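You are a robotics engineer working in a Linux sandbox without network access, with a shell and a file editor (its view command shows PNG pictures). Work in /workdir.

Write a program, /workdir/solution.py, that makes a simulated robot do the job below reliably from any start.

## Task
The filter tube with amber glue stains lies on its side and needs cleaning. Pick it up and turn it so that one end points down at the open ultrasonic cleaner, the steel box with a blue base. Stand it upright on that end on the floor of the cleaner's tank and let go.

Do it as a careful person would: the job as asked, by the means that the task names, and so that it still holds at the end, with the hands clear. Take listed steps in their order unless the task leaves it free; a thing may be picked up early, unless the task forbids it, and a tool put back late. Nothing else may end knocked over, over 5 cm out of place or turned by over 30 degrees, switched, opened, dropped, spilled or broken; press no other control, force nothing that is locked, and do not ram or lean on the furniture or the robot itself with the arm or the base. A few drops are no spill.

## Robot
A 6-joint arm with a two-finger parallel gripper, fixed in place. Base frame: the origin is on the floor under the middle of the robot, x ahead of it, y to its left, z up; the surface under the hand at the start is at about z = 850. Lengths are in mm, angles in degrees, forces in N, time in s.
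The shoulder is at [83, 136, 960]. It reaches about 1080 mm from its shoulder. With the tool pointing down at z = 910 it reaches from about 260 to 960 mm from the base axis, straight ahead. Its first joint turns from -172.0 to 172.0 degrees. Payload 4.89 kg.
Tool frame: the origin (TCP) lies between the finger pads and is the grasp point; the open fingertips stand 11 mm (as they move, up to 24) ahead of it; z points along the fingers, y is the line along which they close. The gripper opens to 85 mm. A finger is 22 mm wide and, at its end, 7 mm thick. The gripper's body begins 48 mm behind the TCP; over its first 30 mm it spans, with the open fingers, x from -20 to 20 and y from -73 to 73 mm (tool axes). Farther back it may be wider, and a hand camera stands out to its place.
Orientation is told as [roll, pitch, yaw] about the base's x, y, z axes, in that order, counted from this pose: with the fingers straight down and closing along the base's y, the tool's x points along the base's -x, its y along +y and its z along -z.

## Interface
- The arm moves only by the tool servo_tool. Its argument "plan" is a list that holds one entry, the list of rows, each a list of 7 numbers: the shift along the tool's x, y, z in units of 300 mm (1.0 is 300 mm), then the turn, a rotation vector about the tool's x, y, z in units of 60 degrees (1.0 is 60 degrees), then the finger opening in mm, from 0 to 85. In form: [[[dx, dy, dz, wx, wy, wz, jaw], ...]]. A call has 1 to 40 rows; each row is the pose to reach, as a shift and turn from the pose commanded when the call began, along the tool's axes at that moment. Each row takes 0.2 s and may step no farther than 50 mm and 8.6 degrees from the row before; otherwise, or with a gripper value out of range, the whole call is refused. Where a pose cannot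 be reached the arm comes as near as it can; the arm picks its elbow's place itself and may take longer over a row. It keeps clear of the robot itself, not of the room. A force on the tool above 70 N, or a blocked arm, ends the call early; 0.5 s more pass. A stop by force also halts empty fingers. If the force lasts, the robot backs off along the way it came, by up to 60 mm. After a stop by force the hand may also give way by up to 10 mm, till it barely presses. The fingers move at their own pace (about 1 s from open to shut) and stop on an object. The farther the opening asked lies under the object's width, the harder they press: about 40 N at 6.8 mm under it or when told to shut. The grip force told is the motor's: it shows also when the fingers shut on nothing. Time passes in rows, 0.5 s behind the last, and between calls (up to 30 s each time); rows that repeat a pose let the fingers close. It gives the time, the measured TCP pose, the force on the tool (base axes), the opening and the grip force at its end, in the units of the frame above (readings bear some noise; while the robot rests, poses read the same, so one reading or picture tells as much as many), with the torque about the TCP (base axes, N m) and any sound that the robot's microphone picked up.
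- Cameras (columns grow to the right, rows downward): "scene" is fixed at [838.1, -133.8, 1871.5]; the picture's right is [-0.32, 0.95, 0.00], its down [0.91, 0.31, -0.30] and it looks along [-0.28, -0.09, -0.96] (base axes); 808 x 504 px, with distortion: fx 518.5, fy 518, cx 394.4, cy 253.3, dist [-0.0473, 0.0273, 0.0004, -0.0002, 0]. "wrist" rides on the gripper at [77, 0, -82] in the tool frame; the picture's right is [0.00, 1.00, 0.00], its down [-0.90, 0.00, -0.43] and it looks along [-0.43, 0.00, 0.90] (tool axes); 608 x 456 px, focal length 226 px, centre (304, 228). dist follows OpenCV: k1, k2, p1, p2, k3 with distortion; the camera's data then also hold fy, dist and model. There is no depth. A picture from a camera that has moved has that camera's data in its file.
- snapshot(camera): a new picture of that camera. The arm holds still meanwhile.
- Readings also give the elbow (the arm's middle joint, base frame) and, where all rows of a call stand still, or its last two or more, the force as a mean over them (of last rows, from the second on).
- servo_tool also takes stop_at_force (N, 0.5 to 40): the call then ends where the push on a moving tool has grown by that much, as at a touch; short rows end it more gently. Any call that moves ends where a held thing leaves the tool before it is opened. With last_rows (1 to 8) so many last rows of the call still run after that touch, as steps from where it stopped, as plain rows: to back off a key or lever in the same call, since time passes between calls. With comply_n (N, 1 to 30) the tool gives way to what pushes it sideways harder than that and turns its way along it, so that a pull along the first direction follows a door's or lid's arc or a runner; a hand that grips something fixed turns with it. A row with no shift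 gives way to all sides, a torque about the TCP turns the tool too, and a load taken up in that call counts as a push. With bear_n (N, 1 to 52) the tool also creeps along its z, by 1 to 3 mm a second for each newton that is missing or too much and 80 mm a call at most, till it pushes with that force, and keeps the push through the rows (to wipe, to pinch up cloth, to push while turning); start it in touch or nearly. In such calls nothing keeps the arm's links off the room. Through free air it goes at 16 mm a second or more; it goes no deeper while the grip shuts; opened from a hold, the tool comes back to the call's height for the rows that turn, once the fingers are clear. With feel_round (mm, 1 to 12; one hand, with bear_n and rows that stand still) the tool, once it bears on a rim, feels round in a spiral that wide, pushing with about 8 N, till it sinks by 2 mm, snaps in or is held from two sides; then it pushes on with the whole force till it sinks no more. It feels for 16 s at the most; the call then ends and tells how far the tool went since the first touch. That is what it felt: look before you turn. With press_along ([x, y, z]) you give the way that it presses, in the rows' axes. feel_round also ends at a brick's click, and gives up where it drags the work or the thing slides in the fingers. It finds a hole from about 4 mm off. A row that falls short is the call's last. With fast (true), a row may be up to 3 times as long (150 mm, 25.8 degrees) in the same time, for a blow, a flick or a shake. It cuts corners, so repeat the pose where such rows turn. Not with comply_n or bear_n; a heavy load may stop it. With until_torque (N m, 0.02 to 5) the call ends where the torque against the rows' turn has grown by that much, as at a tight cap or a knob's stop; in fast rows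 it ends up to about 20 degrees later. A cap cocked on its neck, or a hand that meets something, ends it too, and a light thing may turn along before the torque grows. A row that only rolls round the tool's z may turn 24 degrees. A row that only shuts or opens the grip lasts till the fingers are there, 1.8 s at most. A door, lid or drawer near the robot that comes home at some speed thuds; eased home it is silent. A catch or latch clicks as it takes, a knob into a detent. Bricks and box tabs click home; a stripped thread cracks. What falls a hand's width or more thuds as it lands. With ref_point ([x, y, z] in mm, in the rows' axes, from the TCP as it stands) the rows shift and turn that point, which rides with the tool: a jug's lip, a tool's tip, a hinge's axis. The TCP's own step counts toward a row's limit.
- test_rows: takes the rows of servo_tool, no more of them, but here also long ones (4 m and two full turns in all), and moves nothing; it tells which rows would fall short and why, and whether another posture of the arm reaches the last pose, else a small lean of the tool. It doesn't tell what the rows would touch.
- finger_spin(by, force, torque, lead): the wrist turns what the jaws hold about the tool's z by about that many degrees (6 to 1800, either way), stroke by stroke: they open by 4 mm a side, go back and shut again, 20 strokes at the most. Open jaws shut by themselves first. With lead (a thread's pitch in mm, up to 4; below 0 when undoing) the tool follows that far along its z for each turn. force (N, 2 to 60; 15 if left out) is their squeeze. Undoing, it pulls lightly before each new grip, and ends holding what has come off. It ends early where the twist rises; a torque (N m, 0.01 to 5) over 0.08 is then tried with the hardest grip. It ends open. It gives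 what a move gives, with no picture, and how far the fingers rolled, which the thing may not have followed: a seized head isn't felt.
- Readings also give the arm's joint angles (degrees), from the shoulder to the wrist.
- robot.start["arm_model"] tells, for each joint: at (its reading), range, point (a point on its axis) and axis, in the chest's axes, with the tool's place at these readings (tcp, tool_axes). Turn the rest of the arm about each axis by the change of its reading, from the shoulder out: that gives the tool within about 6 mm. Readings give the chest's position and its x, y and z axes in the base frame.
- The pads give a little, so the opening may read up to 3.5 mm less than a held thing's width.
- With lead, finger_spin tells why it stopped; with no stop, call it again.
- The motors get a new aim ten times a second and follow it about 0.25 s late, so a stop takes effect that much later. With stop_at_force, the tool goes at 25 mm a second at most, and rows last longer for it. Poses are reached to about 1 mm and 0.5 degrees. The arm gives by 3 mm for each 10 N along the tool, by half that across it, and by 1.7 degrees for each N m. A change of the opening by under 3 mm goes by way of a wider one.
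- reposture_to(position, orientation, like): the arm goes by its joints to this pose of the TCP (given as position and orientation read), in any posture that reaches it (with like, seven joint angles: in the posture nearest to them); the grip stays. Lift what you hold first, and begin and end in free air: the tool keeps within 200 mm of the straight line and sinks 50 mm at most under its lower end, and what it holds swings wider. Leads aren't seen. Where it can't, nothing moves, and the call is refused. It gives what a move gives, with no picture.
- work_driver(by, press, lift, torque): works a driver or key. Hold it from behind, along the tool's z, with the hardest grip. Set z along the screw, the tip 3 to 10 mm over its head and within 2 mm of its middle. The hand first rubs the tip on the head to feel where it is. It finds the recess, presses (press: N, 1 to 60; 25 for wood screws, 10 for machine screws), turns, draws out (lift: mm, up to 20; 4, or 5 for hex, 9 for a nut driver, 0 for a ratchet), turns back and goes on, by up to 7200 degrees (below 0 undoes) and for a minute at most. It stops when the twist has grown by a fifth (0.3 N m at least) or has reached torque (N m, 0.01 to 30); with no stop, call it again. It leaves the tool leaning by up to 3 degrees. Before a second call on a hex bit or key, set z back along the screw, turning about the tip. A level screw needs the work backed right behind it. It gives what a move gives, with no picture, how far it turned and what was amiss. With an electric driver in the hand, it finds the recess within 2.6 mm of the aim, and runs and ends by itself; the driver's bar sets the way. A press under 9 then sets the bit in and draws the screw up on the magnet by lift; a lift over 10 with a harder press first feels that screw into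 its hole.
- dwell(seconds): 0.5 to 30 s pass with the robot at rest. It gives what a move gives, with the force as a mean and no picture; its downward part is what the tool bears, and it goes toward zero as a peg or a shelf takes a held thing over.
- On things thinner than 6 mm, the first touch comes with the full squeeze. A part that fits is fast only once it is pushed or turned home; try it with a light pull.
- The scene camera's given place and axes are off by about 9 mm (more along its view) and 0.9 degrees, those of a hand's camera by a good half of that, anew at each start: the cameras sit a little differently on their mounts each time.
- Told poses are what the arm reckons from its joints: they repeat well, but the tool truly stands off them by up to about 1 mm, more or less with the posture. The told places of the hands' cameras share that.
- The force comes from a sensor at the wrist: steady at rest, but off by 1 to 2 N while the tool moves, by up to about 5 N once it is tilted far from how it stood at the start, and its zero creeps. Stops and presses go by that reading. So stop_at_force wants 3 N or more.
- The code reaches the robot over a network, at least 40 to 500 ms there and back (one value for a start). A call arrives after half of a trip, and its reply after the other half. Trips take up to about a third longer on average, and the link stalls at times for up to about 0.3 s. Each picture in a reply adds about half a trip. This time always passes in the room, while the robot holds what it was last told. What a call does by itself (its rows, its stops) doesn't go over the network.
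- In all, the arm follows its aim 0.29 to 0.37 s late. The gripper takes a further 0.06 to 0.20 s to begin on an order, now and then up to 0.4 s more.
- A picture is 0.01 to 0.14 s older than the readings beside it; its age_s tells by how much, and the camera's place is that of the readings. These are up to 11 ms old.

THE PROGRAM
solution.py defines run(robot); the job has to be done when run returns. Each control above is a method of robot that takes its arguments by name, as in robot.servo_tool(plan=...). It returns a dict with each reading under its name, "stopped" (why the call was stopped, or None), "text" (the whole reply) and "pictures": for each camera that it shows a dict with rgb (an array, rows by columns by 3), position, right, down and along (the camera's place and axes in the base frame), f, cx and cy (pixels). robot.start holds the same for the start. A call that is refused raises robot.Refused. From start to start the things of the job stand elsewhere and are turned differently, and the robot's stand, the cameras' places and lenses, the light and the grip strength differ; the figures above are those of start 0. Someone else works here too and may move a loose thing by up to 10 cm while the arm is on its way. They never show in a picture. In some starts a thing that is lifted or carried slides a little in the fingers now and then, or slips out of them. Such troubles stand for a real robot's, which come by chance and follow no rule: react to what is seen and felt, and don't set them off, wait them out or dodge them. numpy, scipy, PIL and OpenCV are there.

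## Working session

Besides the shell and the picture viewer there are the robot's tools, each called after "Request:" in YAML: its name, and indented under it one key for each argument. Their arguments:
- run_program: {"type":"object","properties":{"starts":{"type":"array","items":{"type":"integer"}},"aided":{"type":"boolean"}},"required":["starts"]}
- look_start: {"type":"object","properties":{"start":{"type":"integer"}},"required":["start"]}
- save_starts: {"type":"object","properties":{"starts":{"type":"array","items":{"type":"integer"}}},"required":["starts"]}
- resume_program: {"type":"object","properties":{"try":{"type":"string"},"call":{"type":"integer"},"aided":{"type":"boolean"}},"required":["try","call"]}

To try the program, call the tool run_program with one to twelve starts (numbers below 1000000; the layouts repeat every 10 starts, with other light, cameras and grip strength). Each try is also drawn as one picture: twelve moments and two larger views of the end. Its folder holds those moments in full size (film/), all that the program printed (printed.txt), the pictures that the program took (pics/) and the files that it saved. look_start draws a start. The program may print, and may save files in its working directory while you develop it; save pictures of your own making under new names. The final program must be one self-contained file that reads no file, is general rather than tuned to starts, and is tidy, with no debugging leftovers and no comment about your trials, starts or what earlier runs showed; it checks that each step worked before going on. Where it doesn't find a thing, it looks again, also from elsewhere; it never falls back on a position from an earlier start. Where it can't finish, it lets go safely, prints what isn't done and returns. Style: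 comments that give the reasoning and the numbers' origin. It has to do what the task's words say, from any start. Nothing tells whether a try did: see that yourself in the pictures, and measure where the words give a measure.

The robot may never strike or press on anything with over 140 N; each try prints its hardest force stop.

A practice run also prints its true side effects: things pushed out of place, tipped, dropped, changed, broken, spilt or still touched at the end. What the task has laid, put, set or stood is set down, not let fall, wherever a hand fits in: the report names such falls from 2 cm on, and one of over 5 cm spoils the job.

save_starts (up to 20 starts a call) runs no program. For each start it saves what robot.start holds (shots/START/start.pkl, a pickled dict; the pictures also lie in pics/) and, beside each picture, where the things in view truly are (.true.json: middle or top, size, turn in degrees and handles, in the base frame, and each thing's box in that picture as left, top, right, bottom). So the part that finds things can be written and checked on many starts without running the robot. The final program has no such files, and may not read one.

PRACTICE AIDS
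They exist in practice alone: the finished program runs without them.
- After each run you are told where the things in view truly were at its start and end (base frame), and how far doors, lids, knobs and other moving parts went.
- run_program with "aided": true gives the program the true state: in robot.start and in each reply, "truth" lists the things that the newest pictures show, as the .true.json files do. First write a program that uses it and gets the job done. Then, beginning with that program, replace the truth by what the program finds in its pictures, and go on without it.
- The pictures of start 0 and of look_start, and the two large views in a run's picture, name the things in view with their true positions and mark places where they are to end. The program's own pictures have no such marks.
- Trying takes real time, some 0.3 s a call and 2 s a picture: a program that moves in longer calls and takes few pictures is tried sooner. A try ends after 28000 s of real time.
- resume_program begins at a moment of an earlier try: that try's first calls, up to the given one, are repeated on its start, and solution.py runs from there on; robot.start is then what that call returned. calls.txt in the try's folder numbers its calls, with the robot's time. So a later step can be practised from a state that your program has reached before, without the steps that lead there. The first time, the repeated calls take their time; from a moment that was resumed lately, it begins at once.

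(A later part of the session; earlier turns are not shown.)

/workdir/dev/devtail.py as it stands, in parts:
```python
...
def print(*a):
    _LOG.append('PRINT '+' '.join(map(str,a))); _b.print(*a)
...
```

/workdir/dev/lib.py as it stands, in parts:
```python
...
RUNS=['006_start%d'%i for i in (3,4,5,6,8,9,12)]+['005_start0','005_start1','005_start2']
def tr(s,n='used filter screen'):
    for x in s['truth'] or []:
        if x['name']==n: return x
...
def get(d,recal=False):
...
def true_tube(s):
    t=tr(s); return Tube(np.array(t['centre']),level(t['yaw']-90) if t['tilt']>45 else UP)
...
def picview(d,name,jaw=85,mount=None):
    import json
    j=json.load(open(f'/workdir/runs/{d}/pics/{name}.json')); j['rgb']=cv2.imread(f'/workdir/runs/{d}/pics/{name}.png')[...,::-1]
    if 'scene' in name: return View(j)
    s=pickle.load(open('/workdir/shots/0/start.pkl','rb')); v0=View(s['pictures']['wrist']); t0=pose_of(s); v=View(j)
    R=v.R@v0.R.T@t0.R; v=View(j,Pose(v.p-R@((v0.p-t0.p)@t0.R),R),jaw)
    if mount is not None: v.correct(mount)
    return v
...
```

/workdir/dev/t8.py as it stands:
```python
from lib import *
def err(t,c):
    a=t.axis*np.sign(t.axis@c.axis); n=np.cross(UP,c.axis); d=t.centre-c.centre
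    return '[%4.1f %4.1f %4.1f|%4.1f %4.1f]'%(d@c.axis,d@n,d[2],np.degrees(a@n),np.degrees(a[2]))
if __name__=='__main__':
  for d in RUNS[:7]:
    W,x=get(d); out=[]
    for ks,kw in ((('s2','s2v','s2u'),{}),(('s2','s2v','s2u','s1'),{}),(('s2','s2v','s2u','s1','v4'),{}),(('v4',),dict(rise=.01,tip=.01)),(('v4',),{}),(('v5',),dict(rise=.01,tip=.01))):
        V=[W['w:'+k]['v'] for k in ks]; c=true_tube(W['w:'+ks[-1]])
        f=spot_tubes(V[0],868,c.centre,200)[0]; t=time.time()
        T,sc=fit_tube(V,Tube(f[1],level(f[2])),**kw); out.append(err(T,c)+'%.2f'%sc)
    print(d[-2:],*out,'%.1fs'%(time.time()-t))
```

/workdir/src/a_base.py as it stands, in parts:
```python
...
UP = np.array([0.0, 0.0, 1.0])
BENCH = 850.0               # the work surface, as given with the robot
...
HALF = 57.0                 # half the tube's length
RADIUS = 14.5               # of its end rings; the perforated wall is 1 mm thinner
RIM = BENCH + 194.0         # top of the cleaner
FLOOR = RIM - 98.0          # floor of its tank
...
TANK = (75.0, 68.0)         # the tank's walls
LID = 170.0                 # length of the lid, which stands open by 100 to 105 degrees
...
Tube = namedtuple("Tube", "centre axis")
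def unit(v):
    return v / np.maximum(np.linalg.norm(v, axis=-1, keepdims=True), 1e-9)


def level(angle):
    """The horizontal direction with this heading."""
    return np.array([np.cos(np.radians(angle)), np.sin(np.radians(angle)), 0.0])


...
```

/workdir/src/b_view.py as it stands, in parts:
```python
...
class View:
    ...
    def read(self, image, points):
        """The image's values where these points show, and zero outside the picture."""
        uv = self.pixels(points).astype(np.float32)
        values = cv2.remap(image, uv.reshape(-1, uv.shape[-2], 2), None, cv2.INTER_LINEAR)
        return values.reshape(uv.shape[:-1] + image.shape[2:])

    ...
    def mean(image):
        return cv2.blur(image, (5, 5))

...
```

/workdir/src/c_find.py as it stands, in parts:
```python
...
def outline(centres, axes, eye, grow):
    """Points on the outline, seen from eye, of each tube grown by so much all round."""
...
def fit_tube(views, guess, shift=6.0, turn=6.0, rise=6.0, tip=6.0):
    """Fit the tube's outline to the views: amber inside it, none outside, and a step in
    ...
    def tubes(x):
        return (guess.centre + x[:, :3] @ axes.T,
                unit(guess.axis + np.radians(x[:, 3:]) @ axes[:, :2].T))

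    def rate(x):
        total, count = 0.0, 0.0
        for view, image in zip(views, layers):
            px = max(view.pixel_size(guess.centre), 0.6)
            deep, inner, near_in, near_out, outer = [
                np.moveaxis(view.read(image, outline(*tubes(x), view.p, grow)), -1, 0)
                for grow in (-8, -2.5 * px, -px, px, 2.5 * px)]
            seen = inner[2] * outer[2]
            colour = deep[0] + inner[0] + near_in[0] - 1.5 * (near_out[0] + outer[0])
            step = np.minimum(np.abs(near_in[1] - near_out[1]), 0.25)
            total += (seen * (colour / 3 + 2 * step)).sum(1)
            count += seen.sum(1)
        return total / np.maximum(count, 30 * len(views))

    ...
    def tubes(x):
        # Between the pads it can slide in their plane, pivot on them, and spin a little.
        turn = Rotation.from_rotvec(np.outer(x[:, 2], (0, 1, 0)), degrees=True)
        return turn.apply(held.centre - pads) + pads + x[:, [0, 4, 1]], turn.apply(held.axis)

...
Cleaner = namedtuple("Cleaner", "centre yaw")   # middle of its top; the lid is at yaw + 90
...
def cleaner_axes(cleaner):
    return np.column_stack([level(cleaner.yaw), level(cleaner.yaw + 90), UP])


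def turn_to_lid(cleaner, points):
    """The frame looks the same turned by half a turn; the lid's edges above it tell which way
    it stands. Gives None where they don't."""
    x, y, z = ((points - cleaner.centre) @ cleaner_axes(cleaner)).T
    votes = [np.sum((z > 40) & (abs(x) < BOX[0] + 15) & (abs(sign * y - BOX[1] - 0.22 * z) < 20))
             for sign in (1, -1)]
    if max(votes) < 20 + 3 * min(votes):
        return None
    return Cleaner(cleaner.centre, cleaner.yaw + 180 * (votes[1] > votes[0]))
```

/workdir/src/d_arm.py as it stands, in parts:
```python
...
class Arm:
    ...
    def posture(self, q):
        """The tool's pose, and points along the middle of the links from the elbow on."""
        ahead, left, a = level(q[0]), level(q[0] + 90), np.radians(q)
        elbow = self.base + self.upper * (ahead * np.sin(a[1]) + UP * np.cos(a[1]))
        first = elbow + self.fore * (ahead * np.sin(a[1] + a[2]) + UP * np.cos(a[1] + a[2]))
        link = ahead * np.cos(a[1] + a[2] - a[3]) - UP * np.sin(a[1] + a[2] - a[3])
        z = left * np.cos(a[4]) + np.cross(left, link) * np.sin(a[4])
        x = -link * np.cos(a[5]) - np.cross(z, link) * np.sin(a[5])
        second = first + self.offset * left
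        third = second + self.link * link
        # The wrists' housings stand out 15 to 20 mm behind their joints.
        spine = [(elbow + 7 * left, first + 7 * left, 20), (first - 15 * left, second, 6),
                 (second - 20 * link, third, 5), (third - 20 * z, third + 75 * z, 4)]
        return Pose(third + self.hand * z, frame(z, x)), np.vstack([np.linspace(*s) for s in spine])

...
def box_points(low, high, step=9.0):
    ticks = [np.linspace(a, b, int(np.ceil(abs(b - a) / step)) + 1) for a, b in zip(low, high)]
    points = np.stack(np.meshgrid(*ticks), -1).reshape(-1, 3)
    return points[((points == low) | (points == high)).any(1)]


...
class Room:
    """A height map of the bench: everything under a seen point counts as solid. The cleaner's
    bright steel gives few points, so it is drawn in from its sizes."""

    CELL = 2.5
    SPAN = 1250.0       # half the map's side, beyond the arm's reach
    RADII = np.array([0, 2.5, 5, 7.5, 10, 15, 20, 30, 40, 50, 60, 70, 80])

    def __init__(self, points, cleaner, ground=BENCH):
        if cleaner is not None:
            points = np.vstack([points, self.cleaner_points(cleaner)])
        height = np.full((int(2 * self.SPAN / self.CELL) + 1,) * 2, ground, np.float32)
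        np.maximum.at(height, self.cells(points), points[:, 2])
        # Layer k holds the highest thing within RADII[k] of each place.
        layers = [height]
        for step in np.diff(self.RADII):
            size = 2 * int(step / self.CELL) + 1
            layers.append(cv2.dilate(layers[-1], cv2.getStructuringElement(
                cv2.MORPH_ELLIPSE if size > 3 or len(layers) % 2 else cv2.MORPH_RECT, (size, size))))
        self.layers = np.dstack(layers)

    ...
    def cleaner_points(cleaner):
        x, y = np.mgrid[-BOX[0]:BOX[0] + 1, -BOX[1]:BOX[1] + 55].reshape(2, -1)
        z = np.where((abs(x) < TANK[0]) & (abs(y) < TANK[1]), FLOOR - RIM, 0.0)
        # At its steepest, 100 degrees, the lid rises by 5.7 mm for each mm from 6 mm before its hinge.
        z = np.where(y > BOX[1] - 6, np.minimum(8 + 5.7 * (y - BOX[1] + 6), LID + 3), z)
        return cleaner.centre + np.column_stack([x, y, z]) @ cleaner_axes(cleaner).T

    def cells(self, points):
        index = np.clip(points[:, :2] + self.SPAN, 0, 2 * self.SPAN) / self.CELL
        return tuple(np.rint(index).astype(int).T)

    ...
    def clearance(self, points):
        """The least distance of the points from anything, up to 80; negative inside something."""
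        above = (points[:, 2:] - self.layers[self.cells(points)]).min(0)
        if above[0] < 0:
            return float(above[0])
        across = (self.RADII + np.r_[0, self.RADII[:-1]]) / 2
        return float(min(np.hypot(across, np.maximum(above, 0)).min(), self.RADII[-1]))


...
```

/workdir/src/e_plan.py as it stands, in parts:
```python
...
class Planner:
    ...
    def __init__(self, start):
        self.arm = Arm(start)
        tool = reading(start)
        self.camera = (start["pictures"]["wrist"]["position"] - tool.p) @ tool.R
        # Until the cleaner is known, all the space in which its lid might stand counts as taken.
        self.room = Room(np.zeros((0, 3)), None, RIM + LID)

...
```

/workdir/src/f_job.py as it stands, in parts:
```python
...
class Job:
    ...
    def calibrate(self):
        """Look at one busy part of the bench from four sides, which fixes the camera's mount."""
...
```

View /tmp/z.png

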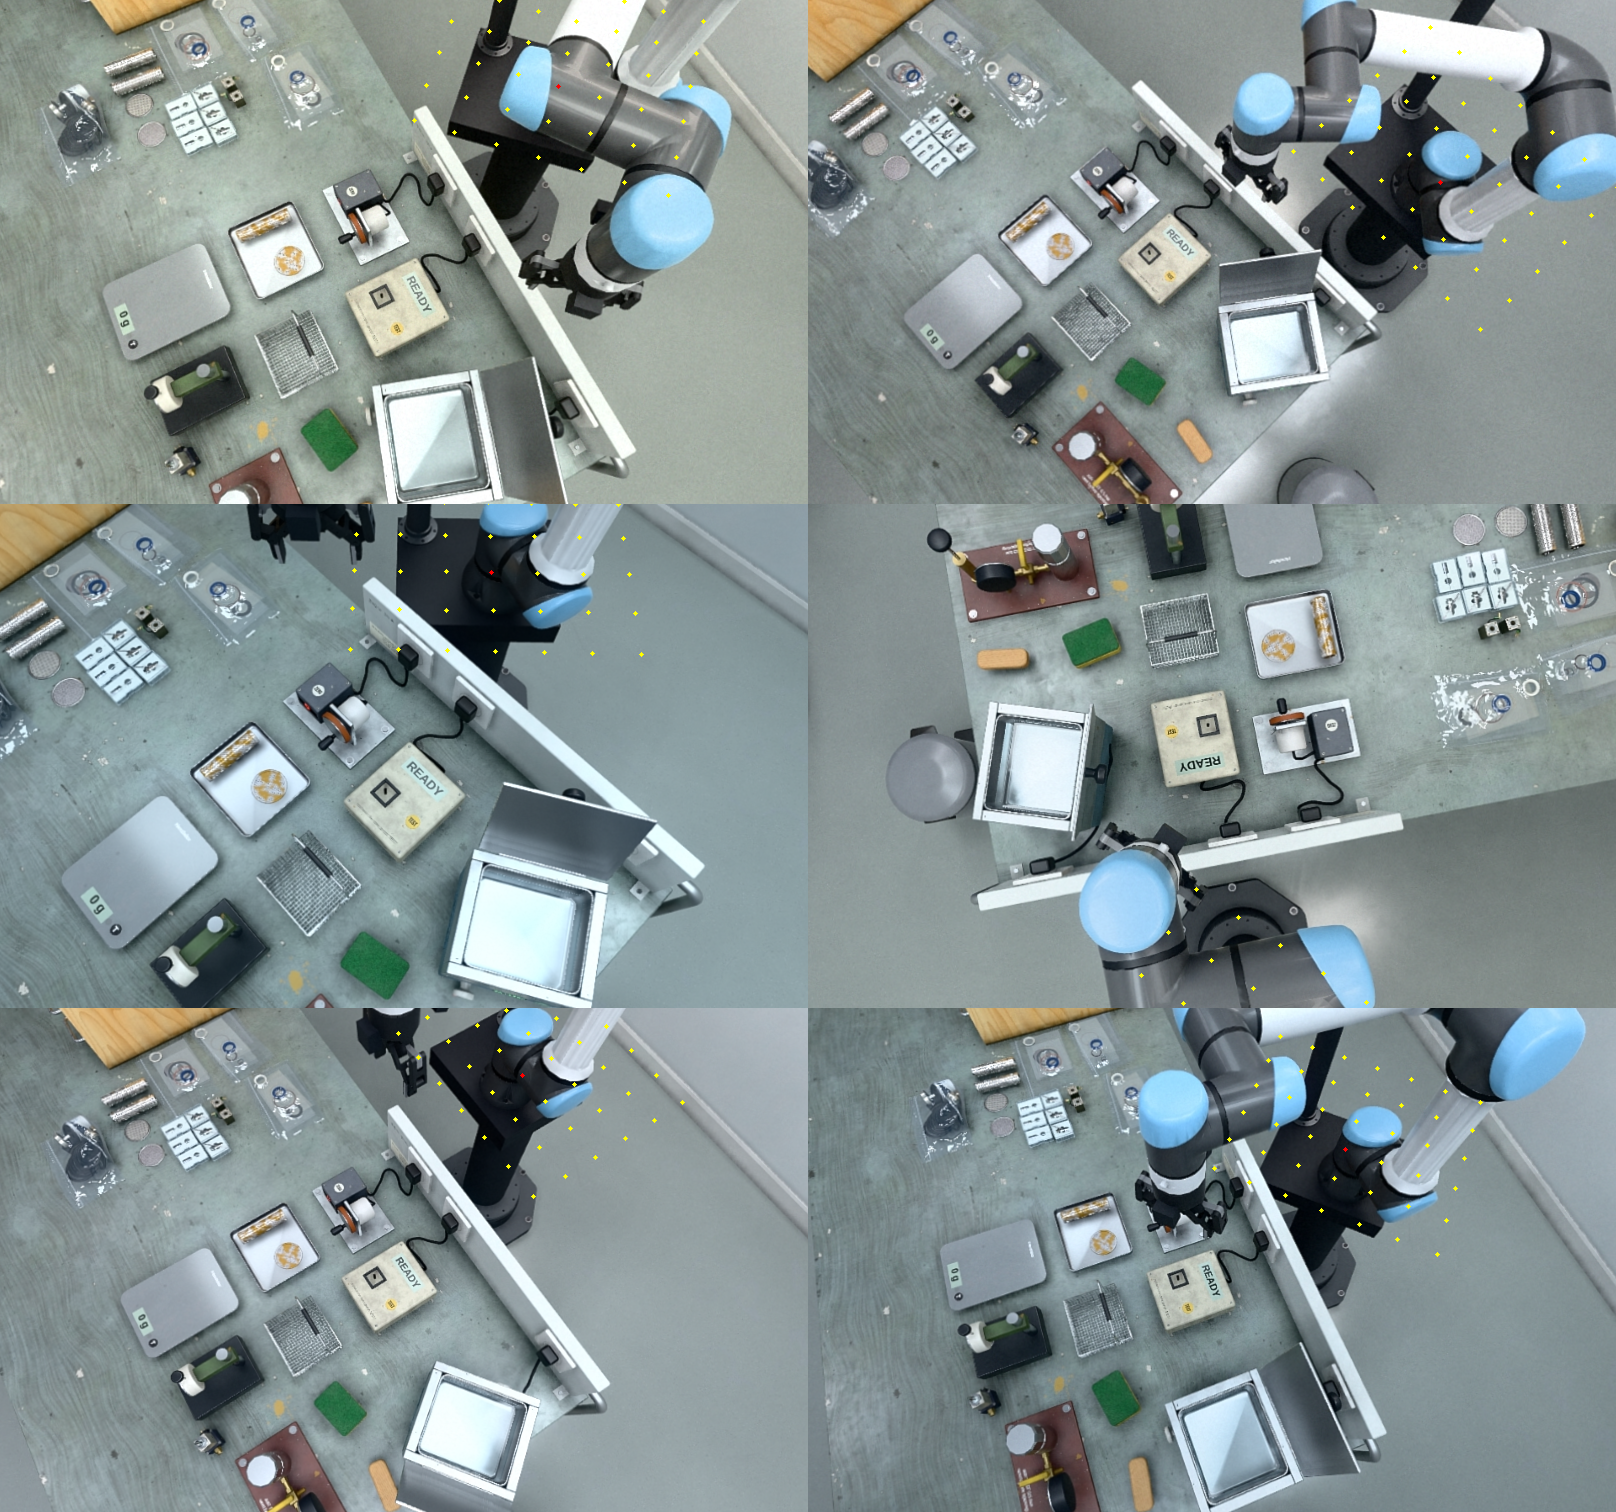

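```bash
cd /workdir/src; python - <<'E'
def sub(fn,pairs):
    s=open(fn).read()
    for a,b in pairs:
        assert a in s,(fn,a)
        s=s.replace(a,b)
    open(fn,'w').write(s)
sub('c_find.py',[('''            deep, inner, near_in, near_out, outer = [
                np.moveaxis(view.read(image, outline(*tubes(x), view.p, grow)), -1, 0)
                for grow in (-8, -2.5 * px, -px, px, 2.5 * px)]
            seen = inner[2] * outer[2]
''','''            rings = [outline(*tubes(x), view.p, grow) for grow in (-8, -2.5 * px, -px, px, 2.5 * px)]
            deep, inner, near_in, near_out, outer = [np.moveaxis(view.read(image, ring), -1, 0)
                                                     for ring in rings]
            # Each point stands for as much of the outline as the picture shows around it.
            spacing = np.linalg.norm(np.diff(unit(rings[2] - view.p), axis=1), axis=2)
            spacing = np.minimum(np.roll(spacing, 1, 1), spacing)[:, np.r_[0:63, 62]]
            seen = inner[2] * outer[2] * spacing / spacing.mean(1, keepdims=True)
'''),
('''def turn_to_lid(''','''def standing_tube(views, cleaner):
    """The tube that stands in the tank, or None. Its top shows as a bright ring round a dark
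    bore, at the same spot of the plane at its height in all views. One that leans has its top
    against a wall, so spots within 6 mm of a wall don't count."""
    reach = np.array(TANK) - RADIUS - 6
    x, y = np.mgrid[-reach[0]:reach[0], -reach[1]:reach[1]].reshape(2, -1)
    tops = cleaner.centre + np.column_stack([x, y, 0 * x + FLOOR + 2 * HALF - RIM]) @ cleaner_axes(cleaner).T
    circle = np.array([level(angle) for angle in range(0, 360, 20)])
    contrast = np.min([np.percentile(view.read(view.shade, tops[:, None] + 12 * circle)
                                     - view.read(view.shade, tops[:, None] + 6 * circle), 20, axis=1)
                       for view in views], axis=0)
    tube, score = fit_tube(views, Tube(tops[contrast.argmax()] - HALF * UP, UP), 0, 0, 0, 0)
    return tube, contrast.max(), score


def turn_to_lid(''')])
sub('d_arm.py',[('''        spine = [(elbow + 7 * left, first + 7 * left, 20), (first - 15 * left, second, 6),
                 (second - 20 * link, third, 5), (third - 20 * z, third + 75 * z, 4)]''',
'''        spine = [(elbow + 7 * left, first + 7 * left, 20), (first - 15 * left, second, 6),
                 (second - 20 * link, third, 5), (third - 20 * z, third + 75 * z, 4),
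                 (elbow, elbow + 150 * left, 6)]'''),
('''    def __init__(self, points, cleaner, ground=BENCH):
        if cleaner is not None:
            points = np.vstack([points, self.cleaner_points(cleaner)])
        height = np.full((int(2 * self.SPAN / self.CELL) + 1,) * 2, ground, np.float32)
        np.maximum.at(height, self.cells(points), points[:, 2])
''','''    MAST = box_points((-125, -225, 2000), (-75, -175, 2001), 2.0)   # on the robot's own stand

    def __init__(self, points=np.zeros((0, 3)), cleaner=None):
        ticks = np.arange(-self.SPAN, self.SPAN + 1, self.CELL)
        height = np.full((len(ticks),) * 2, BENCH, np.float32)
        if cleaner is None:
            # Its lid may then stand anywhere but right by the robot.
            height[np.hypot(ticks[:, None], ticks) > 450] = RIM + LID
        else:
            points = np.vstack([points, self.cleaner_points(cleaner)])
        points = np.vstack([points, self.MAST])
        np.maximum.at(height, self.cells(points), points[:, 2])
'''),
("RADII = np.array([0, 2.5, 5, 7.5, 10, 15, 20, 30, 40, 50, 60, 70, 80])\n\n","RADII = np.array([0, 2.5, 5, 7.5, 10, 15, 20, 30, 40, 50, 60, 70, 80, 90])\n"),
("up to 80;","up to 90;")])
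sub('e_plan.py',[('''        # Until the cleaner is known, all the space in which its lid might stand counts as taken.
        self.room = Room(np.zeros((0, 3)), None, RIM + LID)''','''        self.room = Room()''')])
E
cd ../dev; python t8.py; cat > t15.py <<'E'
from lib import *
d='007_start1'
m=calibrate([picview(d,n+'_wrist') for n in ('005','008','012','014')])
cl=Cleaner(np.array([801,-83,1044.]),-53)
print(standing_tube([picview(d,n+'_wrist',52,m) for n in ('074','076')],cl))
print('neg',standing_tube([picview(d,n+'_wrist',85,m) for n in ('017','020')],cl)[1:])
for r in RUNS:
    W,x=get(r); c=[tr(s,'ultrasonic cleaner') for s in W.values() if tr(s,'ultrasonic cleaner')][0]; cl=Cleaner(np.array([*c['centre'][:2],1044]),c['yaw'])
    print(r,'neg',np.array(standing_tube([W['w:c1']['v']],cl)[1:]),end=' ')
    if 'w:check' in W and tr(W['w:check']):
        f=standing_tube([W['w:check']['v']],cl); print(f[0].centre-true_tube(W['w:check']).centre,np.array(f[1:]),end='')
    print()
E
python t15.py
```

```text
t3 [ 0.2 -1.0 -0.3| 1.1  2.1]0.61 [-1.3 -1.1  6.6| 1.9  5.7]0.60 [ 0.6 -0.6  2.5|-0.6 -1.7]0.61 [ 0.8 -0.5  0.0|-0.9  0.0]0.74 [ 0.1 -0.7 -3.2|-1.1 -2.2]0.76 [-1.4  1.2 -1.0| 0.1  0.0]0.62 0.0s
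t4 [ 1.3 -0.8 -0.7| 0.1 -5.1]0.72 [ 1.3 -1.0 -2.7| 1.1 -2.5]0.71 [ 0.3 -0.6 -1.0|-0.2 -4.9]0.73 [ 0.2 -0.9 -0.0|-1.0  0.0]0.80 [ 0.3 -0.5 -3.4|-0.3 -1.8]0.83 [-0.2 -0.6 -0.0|-0.1 -0.0]0.82 0.0s
t5 [ 3.5 -0.7 -1.7| 2.4 -1.8]0.62 [ 3.2 -0.7 -2.0| 2.5  4.5]0.61 [-0.1  0.1  0.1| 0.3 -4.0]0.62 [-0.8  0.0 -0.0|-0.3 -0.0]0.70 [ 0.2  0.3 -2.9|-0.4 -0.0]0.71 [ 0.2 -0.2 -0.0|-0.8 -0.0]0.77 0.0s
t6 [ 0.0 -0.0 -0.3| 0.2 -5.3]0.75 [ 0.1  0.2  1.2| 0.8 -7.1]0.74 [-0.4 -0.2  0.6|-0.1 -5.9]0.76 [-0.7 -0.2 -0.0|-0.4  0.0]0.82 [-0.7 -0.4 -0.8|-0.3 -3.8]0.84 [-0.6 -0.3 -0.0|-0.2  0.0]0.80 0.0s
t8 [ 1.0  0.1 -1.4| 0.1 -1.0]0.77 [ 0.5  0.2 -0.1| 0.1 -3.6]0.75 [-0.3  0.4  1.0|-0.2 -4.4]0.76 [-1.0  0.3 -0.0| 0.0  0.0]0.80 [-0.5  0.4 -2.5|-0.5 -0.2]0.83 [-0.7  0.6 -0.0|-0.1 -0.0]0.86 0.0s
t9 [ 3.3  0.0 -6.5| 2.1 10.9]0.61 [ 4.3 -0.4 -4.5| 2.4  1.6]0.60 [-0.3  0.7  0.3|-0.0 -3.8]0.62 [-1.0  0.4 -0.0|-0.5  0.0]0.72 [-0.4  0.4 -1.6|-0.5 -0.8]0.73 [-0.1 -0.3 -1.0| 0.5  0.0]0.61 0.0s
12 [ 1.6 -2.6  6.7| 2.5  2.0]0.52 [ 1.6 -2.2  8.4| 2.0 -0.5]0.52 [-0.6 -1.5 -0.8| 0.1 -3.0]0.52 [-1.0 -1.1  0.0|-0.6  0.0]0.66 [-1.4 -1.2 -5.0|-0.5 -3.2]0.67 [ 0.1  1.0 -1.0| 0.6  0.0]0.63 0.1s
(Tube(centre=array([ 810.09,  -79.28, 1003.  ]), axis=array([0., 0., 1.])), np.float32(1.3066261), 0.5117051690341177)
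neg (np.float32(0.00082426076), 0.0055807469248530086)
006_start3 neg [0.07 0.17] 
006_start4 neg [0.03 0.2 ] [-1.14  0.5   0.  ] [1.39 0.65]
006_start5 neg [0.06 0.06] 
006_start6 neg [0.05 0.11] 
006_start8 neg [0.06 0.09] [-0.8  0.5  0. ] [1.28 0.7 ]
006_start9 neg [0.18 0.2 ] [-1.42  0.64  0.  ] [1.28 0.57]
006_start12 neg [0.03 0.05] 
005_start0 neg [0.05 0.03] [ 0.29 -1.11  0.  ] [1.19 0.63]
005_start1 neg [0.1  0.22] [ 0.69 -1.08  0.  ] [1.28 0.69]
005_start2 neg [0.03 0.08] [ 0.78 -0.64  0.  ] [1.31 0.68]
```

```bash
cd /workdir && wc -l src/*.py && cat src/a_base.py src/b_view.py
```

```text
  100 src/a_base.py
  202 src/b_view.py
  237 src/c_find.py
  136 src/d_arm.py
  174 src/e_plan.py
  381 src/f_job.py
 1230 total
"""Stand the glue-stained filter tube upright in the tank of the ultrasonic cleaner.

The hand camera surveys the cleaner and the tube, is calibrated on those pictures, and gives
a height map of the bench. The tube is taken near one end with a leaning hand, so that the
hand stays above the tank's rim once the tube hangs upright, and is lowered until it touches.
Lengths are in mm and angles in degrees, in the robot's base frame unless said otherwise.
"""
import itertools
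from collections import namedtuple
from functools import cached_property, lru_cache

import cv2
import numpy as np
from scipy.optimize import least_squares
from scipy.spatial.transform import Rotation

UP = np.array([0.0, 0.0, 1.0])
BENCH = 850.0               # the work surface, as given with the robot

# Sizes of the things, measured in calibrated pictures.
HALF = 57.0                 # half the tube's length
RADIUS = 14.5               # of its end rings; the perforated wall is 1 mm thinner
RIM = BENCH + 194.0         # top of the cleaner
FLOOR = RIM - 98.0          # floor of its tank
BOX = (95.0, 85.0)          # half sizes of its top, along and across the lid's hinge
FRAME = (79.0, 71.0)        # the inner edge of the bright frame on that top
BEVEL = 3.0                 # the frame's edges show this far under its top
TANK = (75.0, 68.0)         # the tank's walls
LID = 170.0                 # length of the lid, which stands open by 100 to 105 degrees
SKY = RIM + LID + 50.0      # the lid is the tallest thing: a hand above this is free


class Setback(Exception):
    """A step did not work; the job has to look again and start over from what it sees."""


# ---------------------------------------------------------------- geometry

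Pose = namedtuple("Pose", "p R")
Tube = namedtuple("Tube", "centre axis")


def unit(v):
    return v / np.maximum(np.linalg.norm(v, axis=-1, keepdims=True), 1e-9)


def level(angle):
    """The horizontal direction with this heading."""
    return np.array([np.cos(np.radians(angle)), np.sin(np.radians(angle)), 0.0])


def heading(v):
    return np.degrees(np.arctan2(v[1], v[0]))


def skew(a, b):
    """The angle between two lines."""
    return np.degrees(np.arccos(min(abs(a @ b), 1.0)))


def turn_between(a, b):
    return np.degrees(Rotation.from_matrix(a.T @ b).magnitude())


def frame(z, x):
    """Axes with the given z, and x as near to the given one as it can be."""
    x = unit(x - z * (x @ z))
    return np.column_stack([x, np.cross(z, x), z])


def leaning(head, lean, side=1):
    """Tool axes with the fingers leaning from straight down toward a heading and closing
    horizontally. The hand camera is on top (side 1) or underneath (side -1)."""
    ahead, s, c = level(head), np.sin(np.radians(lean)), np.cos(np.radians(lean))
    return frame(ahead * s - UP * c, side * (ahead * c + UP * s))


def to_tool(tube, pose):
    return Tube((tube.centre - pose.p) @ pose.R, tube.axis @ pose.R)


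def to_base(tube, pose):
    return Tube(pose.p + pose.R @ tube.centre, pose.R @ tube.axis)


def finger_tip(jaw):
    """How far the tips stand ahead of the TCP (11 mm open, 24 shut): each finger swings on a
    57.5 mm link whose pivot lies 5.7 mm off the middle."""
    return np.sqrt(57.5 ** 2 - (jaw / 2 - 5.7) ** 2) - 33.0


def finger_boxes(jaw):
    """Corners (low, high) of the boxes that enclose both fingers and the palm, tool frame."""
    h, tip = jaw / 2, finger_tip(jaw)
    finger = [((-11, h, tip - 38), (11, h + 7.5, tip)),                     # pad
              ((-8, h + 7, tip - 38), (8, h + 13, tip - 7)),                # its backing
              ((-20, h, tip - 55), (20, h + 31, tip - 38)),                 # knuckle
              ((-20, 0, -90), (20, max(h + 31, 64), tip - 55))]             # links and palm
    finger = np.array(finger, float)
    return np.vstack([finger, finger * (1, -1, 1)])


# ---------------------------------------------------------------- pictures

class View:
    """A picture with its camera. For the hand camera, tool and jaw tell what the hand hides."""

    def __init__(self, picture, tool=None, jaw=None):
        self.K = np.array([[picture["f"], 0, picture["cx"]],
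                           [0, picture.get("fy", picture["f"]), picture["cy"]], [0, 0, 1.0]])
        self.rgb = np.ascontiguousarray(picture["rgb"])
        if "dist" in picture:
            self.rgb = cv2.undistort(self.rgb, self.K, np.array(picture["dist"], float))
        self.grey = cv2.cvtColor(self.rgb, cv2.COLOR_RGB2GRAY)
        self.size = self.grey.shape[::-1]
        axes = np.column_stack([picture["right"], picture["down"], picture["along"]])
        self.told = Pose(np.array(picture["position"], float),
                         Rotation.from_matrix(axes).as_matrix())
        self.p, self.R = self.told
        self.tool, self.jaw = tool, jaw

    def correct(self, mount):
        """Apply the mount's error: a shift and a rotation vector along the camera's axes."""
        self.p = self.told.p + self.told.R @ mount[:3]
        self.R = self.told.R @ Rotation.from_rotvec(mount[3:], degrees=True).as_matrix()

    def pixels(self, points):
        c = (points - self.p) @ self.R
        return c[..., :2] / np.maximum(c[..., 2:], 1.0) * self.K.diagonal()[:2] + self.K[:2, 2]

    def rays(self, pixels):
        return (pixels - self.K[:2, 2]) / self.K.diagonal()[:2] @ self.R[:, :2].T + self.R[:, 2]

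    def pixel_size(self, point):
        return max((point - self.p) @ self.R[:, 2], 1.0) / self.K[0, 0]

    def read(self, image, points):
        """The image's values where these points show, and zero outside the picture."""
        uv = self.pixels(points).astype(np.float32)
        values = cv2.remap(image, uv.reshape(-1, uv.shape[-2], 2), None, cv2.INTER_LINEAR)
        return values.reshape(uv.shape[:-1] + image.shape[2:])

    def homography(self, origin, ex=(1, 0, 0), ey=(0, 1, 0)):
        """Takes (i, j, 1) to the pixel of the point origin + i ex + j ey."""
        return self.K @ self.R.T @ np.column_stack([ex, ey, origin - self.p])

    def free(self):
        """1 where the picture shows the room, 0 on the hand and the picture's border."""
        mask = np.ones(self.grey.shape, np.uint8)
        if self.tool is not None:
            for box in finger_boxes(self.jaw):
                corners = np.array(list(itertools.product(*box.T))) @ self.tool.R.T + self.tool.p
                cv2.fillConvexPoly(mask, cv2.convexHull(self.pixels(corners).astype(np.int32)), 0)
        return cv2.erode(mask, np.ones((7, 7)), borderValue=0).astype(np.float32)

    @cached_property
    def shade(self):
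        """Log brightness, so that a step means the same under any exposure."""
        return cv2.GaussianBlur(np.log(self.grey.astype(np.float32) + 20), (0, 0), 0.7)

    @cached_property
    def amber(self):
        """How amber each pixel is, about 1 on thick glue. Most of any picture is grey, so the
        median takes out the colour cast. The last two terms keep out red and yellow things."""
        logs = np.log(cv2.GaussianBlur(self.rgb.astype(np.float32), (0, 0), 0.6) + 20)
        logs -= logs.mean(2, keepdims=True)
        r, g, b = cv2.split(logs - np.median(logs[self.grey > 50][::7], axis=0))
        return np.clip(np.minimum(r - b, np.minimum(2 * (g - b), 8 * (r - g))) - 0.1, 0, 1)

    @cached_property
    def features(self):
        keys, descriptors = cv2.SIFT_create(1500, contrastThreshold=0.015).detectAndCompute(
            self.grey, self.free().astype(np.uint8))
        # OpenCV's SIFT works on a doubled picture, which shifts its points by a quarter pixel.
        return np.array([key.pt for key in keys]).reshape(-1, 2) - 0.25, descriptors


def warp(image, homography, size):
    return cv2.warpPerspective(image, homography, size,
                               flags=cv2.INTER_LINEAR | cv2.WARP_INVERSE_MAP)


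def ray_miss(a, b, in_a, in_b):
    """By how many pixels the rays of matched points miss each other."""
    r, s, base = a.rays(in_a), b.rays(in_b), b.p - a.p
    normal = np.cross(r, s)
    square = (normal * normal).sum(1) + 1e-12
    depth = np.hypot(*[(np.cross(base, d) * normal).sum(1) / square for d in (s, r)])
    return normal @ base / np.sqrt(square) * a.K[0, 0] / np.maximum(depth, 150.0)


def calibrate(views):
    """The error of the hand camera's mount that lets matched rays of these views meet."""
    pairs = []
    for a, b in itertools.combinations(views, 2):
        (in_a, of_a), (in_b, of_b) = a.features, b.features
        if turn_between(a.R, b.R) > 10 and min(len(in_a), len(in_b)) > 10:
            found = [(m.queryIdx, m.trainIdx) for m, rival in
                     cv2.BFMatcher().knnMatch(of_a, of_b, 2) if m.distance < 0.8 * rival.distance]
            i, j = np.array(found, int).reshape(-1, 2).T
            pairs.append((a, b, in_a[i], in_b[j]))

    def residuals(mount, scale):
        for view in views:
            view.correct(mount)
        miss = np.concatenate([ray_miss(*pair) for pair in pairs] + [np.zeros(0)])
        # Cauchy weights drop false matches; the mount is told good to about 6 mm and 0.6 deg.
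        miss = np.sign(miss) * scale * np.sqrt(np.log1p((miss / scale) ** 2))
        return np.concatenate([miss, mount / (6, 6, 6, 0.6, 0.6, 0.6)])

    mount = np.zeros(6)
    for scale in (5, 2, 0.7, 0.5):
        mount = least_squares(residuals, mount, args=(scale,)).x
    return mount


def edge_points(main, *others):
    """Points on the sharp edges that main shows, by sweeping level planes through the views.
    The others are shifted at right angles, so that edges of any direction get a height."""
    def mean(image):
        return cv2.blur(image, (5, 5))

    def smooth(view):
        return cv2.GaussianBlur(16 * np.sqrt(view.grey.astype(np.float32)), (0, 0), 0.7)

    # One plane for each 0.6 pixel of parallax, from under the bench to near the camera.
    step = 0.6 / (main.K[0, 0] * max(np.linalg.norm(v.p - main.p) for v in others))
    nearness = np.arange(1 / (main.p[2] - BENCH + 15), 1 / max(main.p[2] - SKY, 110), step)
    a = smooth(main)
    mean_a = mean(a)
    spread_a = mean(a * a) - mean_a ** 2
    match = np.zeros((len(nearness),) + a.shape, np.float32)
    for view in others:
        image, free = smooth(view), view.free()
        for k, z in enumerate(main.p[2] - 1 / nearness):
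            carry = view.homography(z * UP) @ np.linalg.inv(main.homography(z * UP))
            b = warp(image, carry, main.size)
            mean_b = mean(b)
            # Correlation, damped by the grain of an even surface (a variance of about 4).
            alike = 2 * (mean(a * b) - mean_a * mean_b) / (spread_a + mean(b * b) - mean_b ** 2 + 4)
            match[k] += cv2.blur(alike * warp(free, carry, main.size), (3, 3)) / len(others)

    best = match.argmax(0)
    near = np.clip(best + np.arange(-3, 4)[:, None, None], 0, len(match) - 1)
    below, peak, above = np.take_along_axis(match, near[2:5], 0)
    plane = best + (above - below) / (2 * (2 * peak - below - above) + 1e-6)
    np.put_along_axis(match, near, -1, 0)
    sure = (peak > 0.7) & (peak > match.max(0) + 0.12) & (best > 0) & (best < len(match) - 1)
    planes = np.where(sure & (main.free() > 0), 16 * plane, -99).astype(np.int16)
    cv2.filterSpeckles(planes, -99, 40, 12)
    # The window smears an edge's height over its neighbours: keep the edge's crest alone.
    slope = cv2.magnitude(cv2.Sobel(a, -1, 1, 0), cv2.Sobel(a, -1, 0, 1))
    rows, columns = np.nonzero((planes > -99) & (slope > 0.75 * cv2.dilate(slope, np.ones((7, 7)))))
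    rays = main.rays(np.column_stack([columns, rows]))
    drop = 1 / (nearness[0] + step * plane[rows, columns])
    return (main.p - rays * (drop / rays[:, 2])[:, None])[rays[:, 2] < -0.3]


def search_plane(view, images, z, middle, reach, cell, angles, rate):
    """Rate every place and heading on a level plane. The images are seen from straight above,
    turned to each heading, and given to rate. Gives the best places as (score, point, heading)."""
    n = int(2 * reach / cell)
    found = []
    for angle in angles:
        ex, ey = cell * level(angle), cell * level(angle + 90)
        origin = np.array([middle[0], middle[1], z]) - n / 2 * (ex + ey)
        carry = view.homography(origin, ex, ey)
        score = rate(*[warp(image, carry, (n, n)) for image in images])
        for _ in range(3):
            _, top, _, (i, j) = cv2.minMaxLoc(score)
            found.append((top, origin + i * ex + j * ey, angle))
            cv2.circle(score, (i, j), int(60 / cell), -9, -1)
    return distinct([f for f in found if (f[1] - view.p) @ view.R[:, 2] > 0])


def distinct(found):
    """The finds, best first, without those within 60 mm of a better one."""
    kept = []
    for find in sorted(found, key=lambda f: -f[0]):
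        if all(np.linalg.norm(find[1] - other[1]) > 60 for other in kept):
            kept.append(find)
    return kept


def patch(image, cell, x, y, length, width):
    """For each place, the mean over a rectangle that lies (x, y) mm from it."""
    size = [2 * int(side / cell / 2) + 1 for side in (length, width)]
    return np.roll(cv2.blur(image, size), (-round(y / cell), -round(x / cell)), (0, 1))


def climb(rate, spread, rounds=14):
    """The offsets, within about spread, that rate likes best, and their score. Each round draws
    a swarm from the spread of the last one's best; this steps over the ripples of a texture."""
    random = np.random.default_rng(0)
    spread = np.array(spread, float)
    centre, shape = np.zeros(len(spread)), np.eye(len(spread))
    for _ in range(rounds):
        swarm = random.multivariate_normal(centre, shape, 160, method="cholesky")
        best = swarm[np.argsort(-rate(swarm * spread))[:20]]
        shape = 0.25 * shape + 0.75 * (best - centre).T @ (best - centre) / len(best)
        centre = best.mean(0)
    return centre * spread, float(rate(centre[None] * spread)[0])
```

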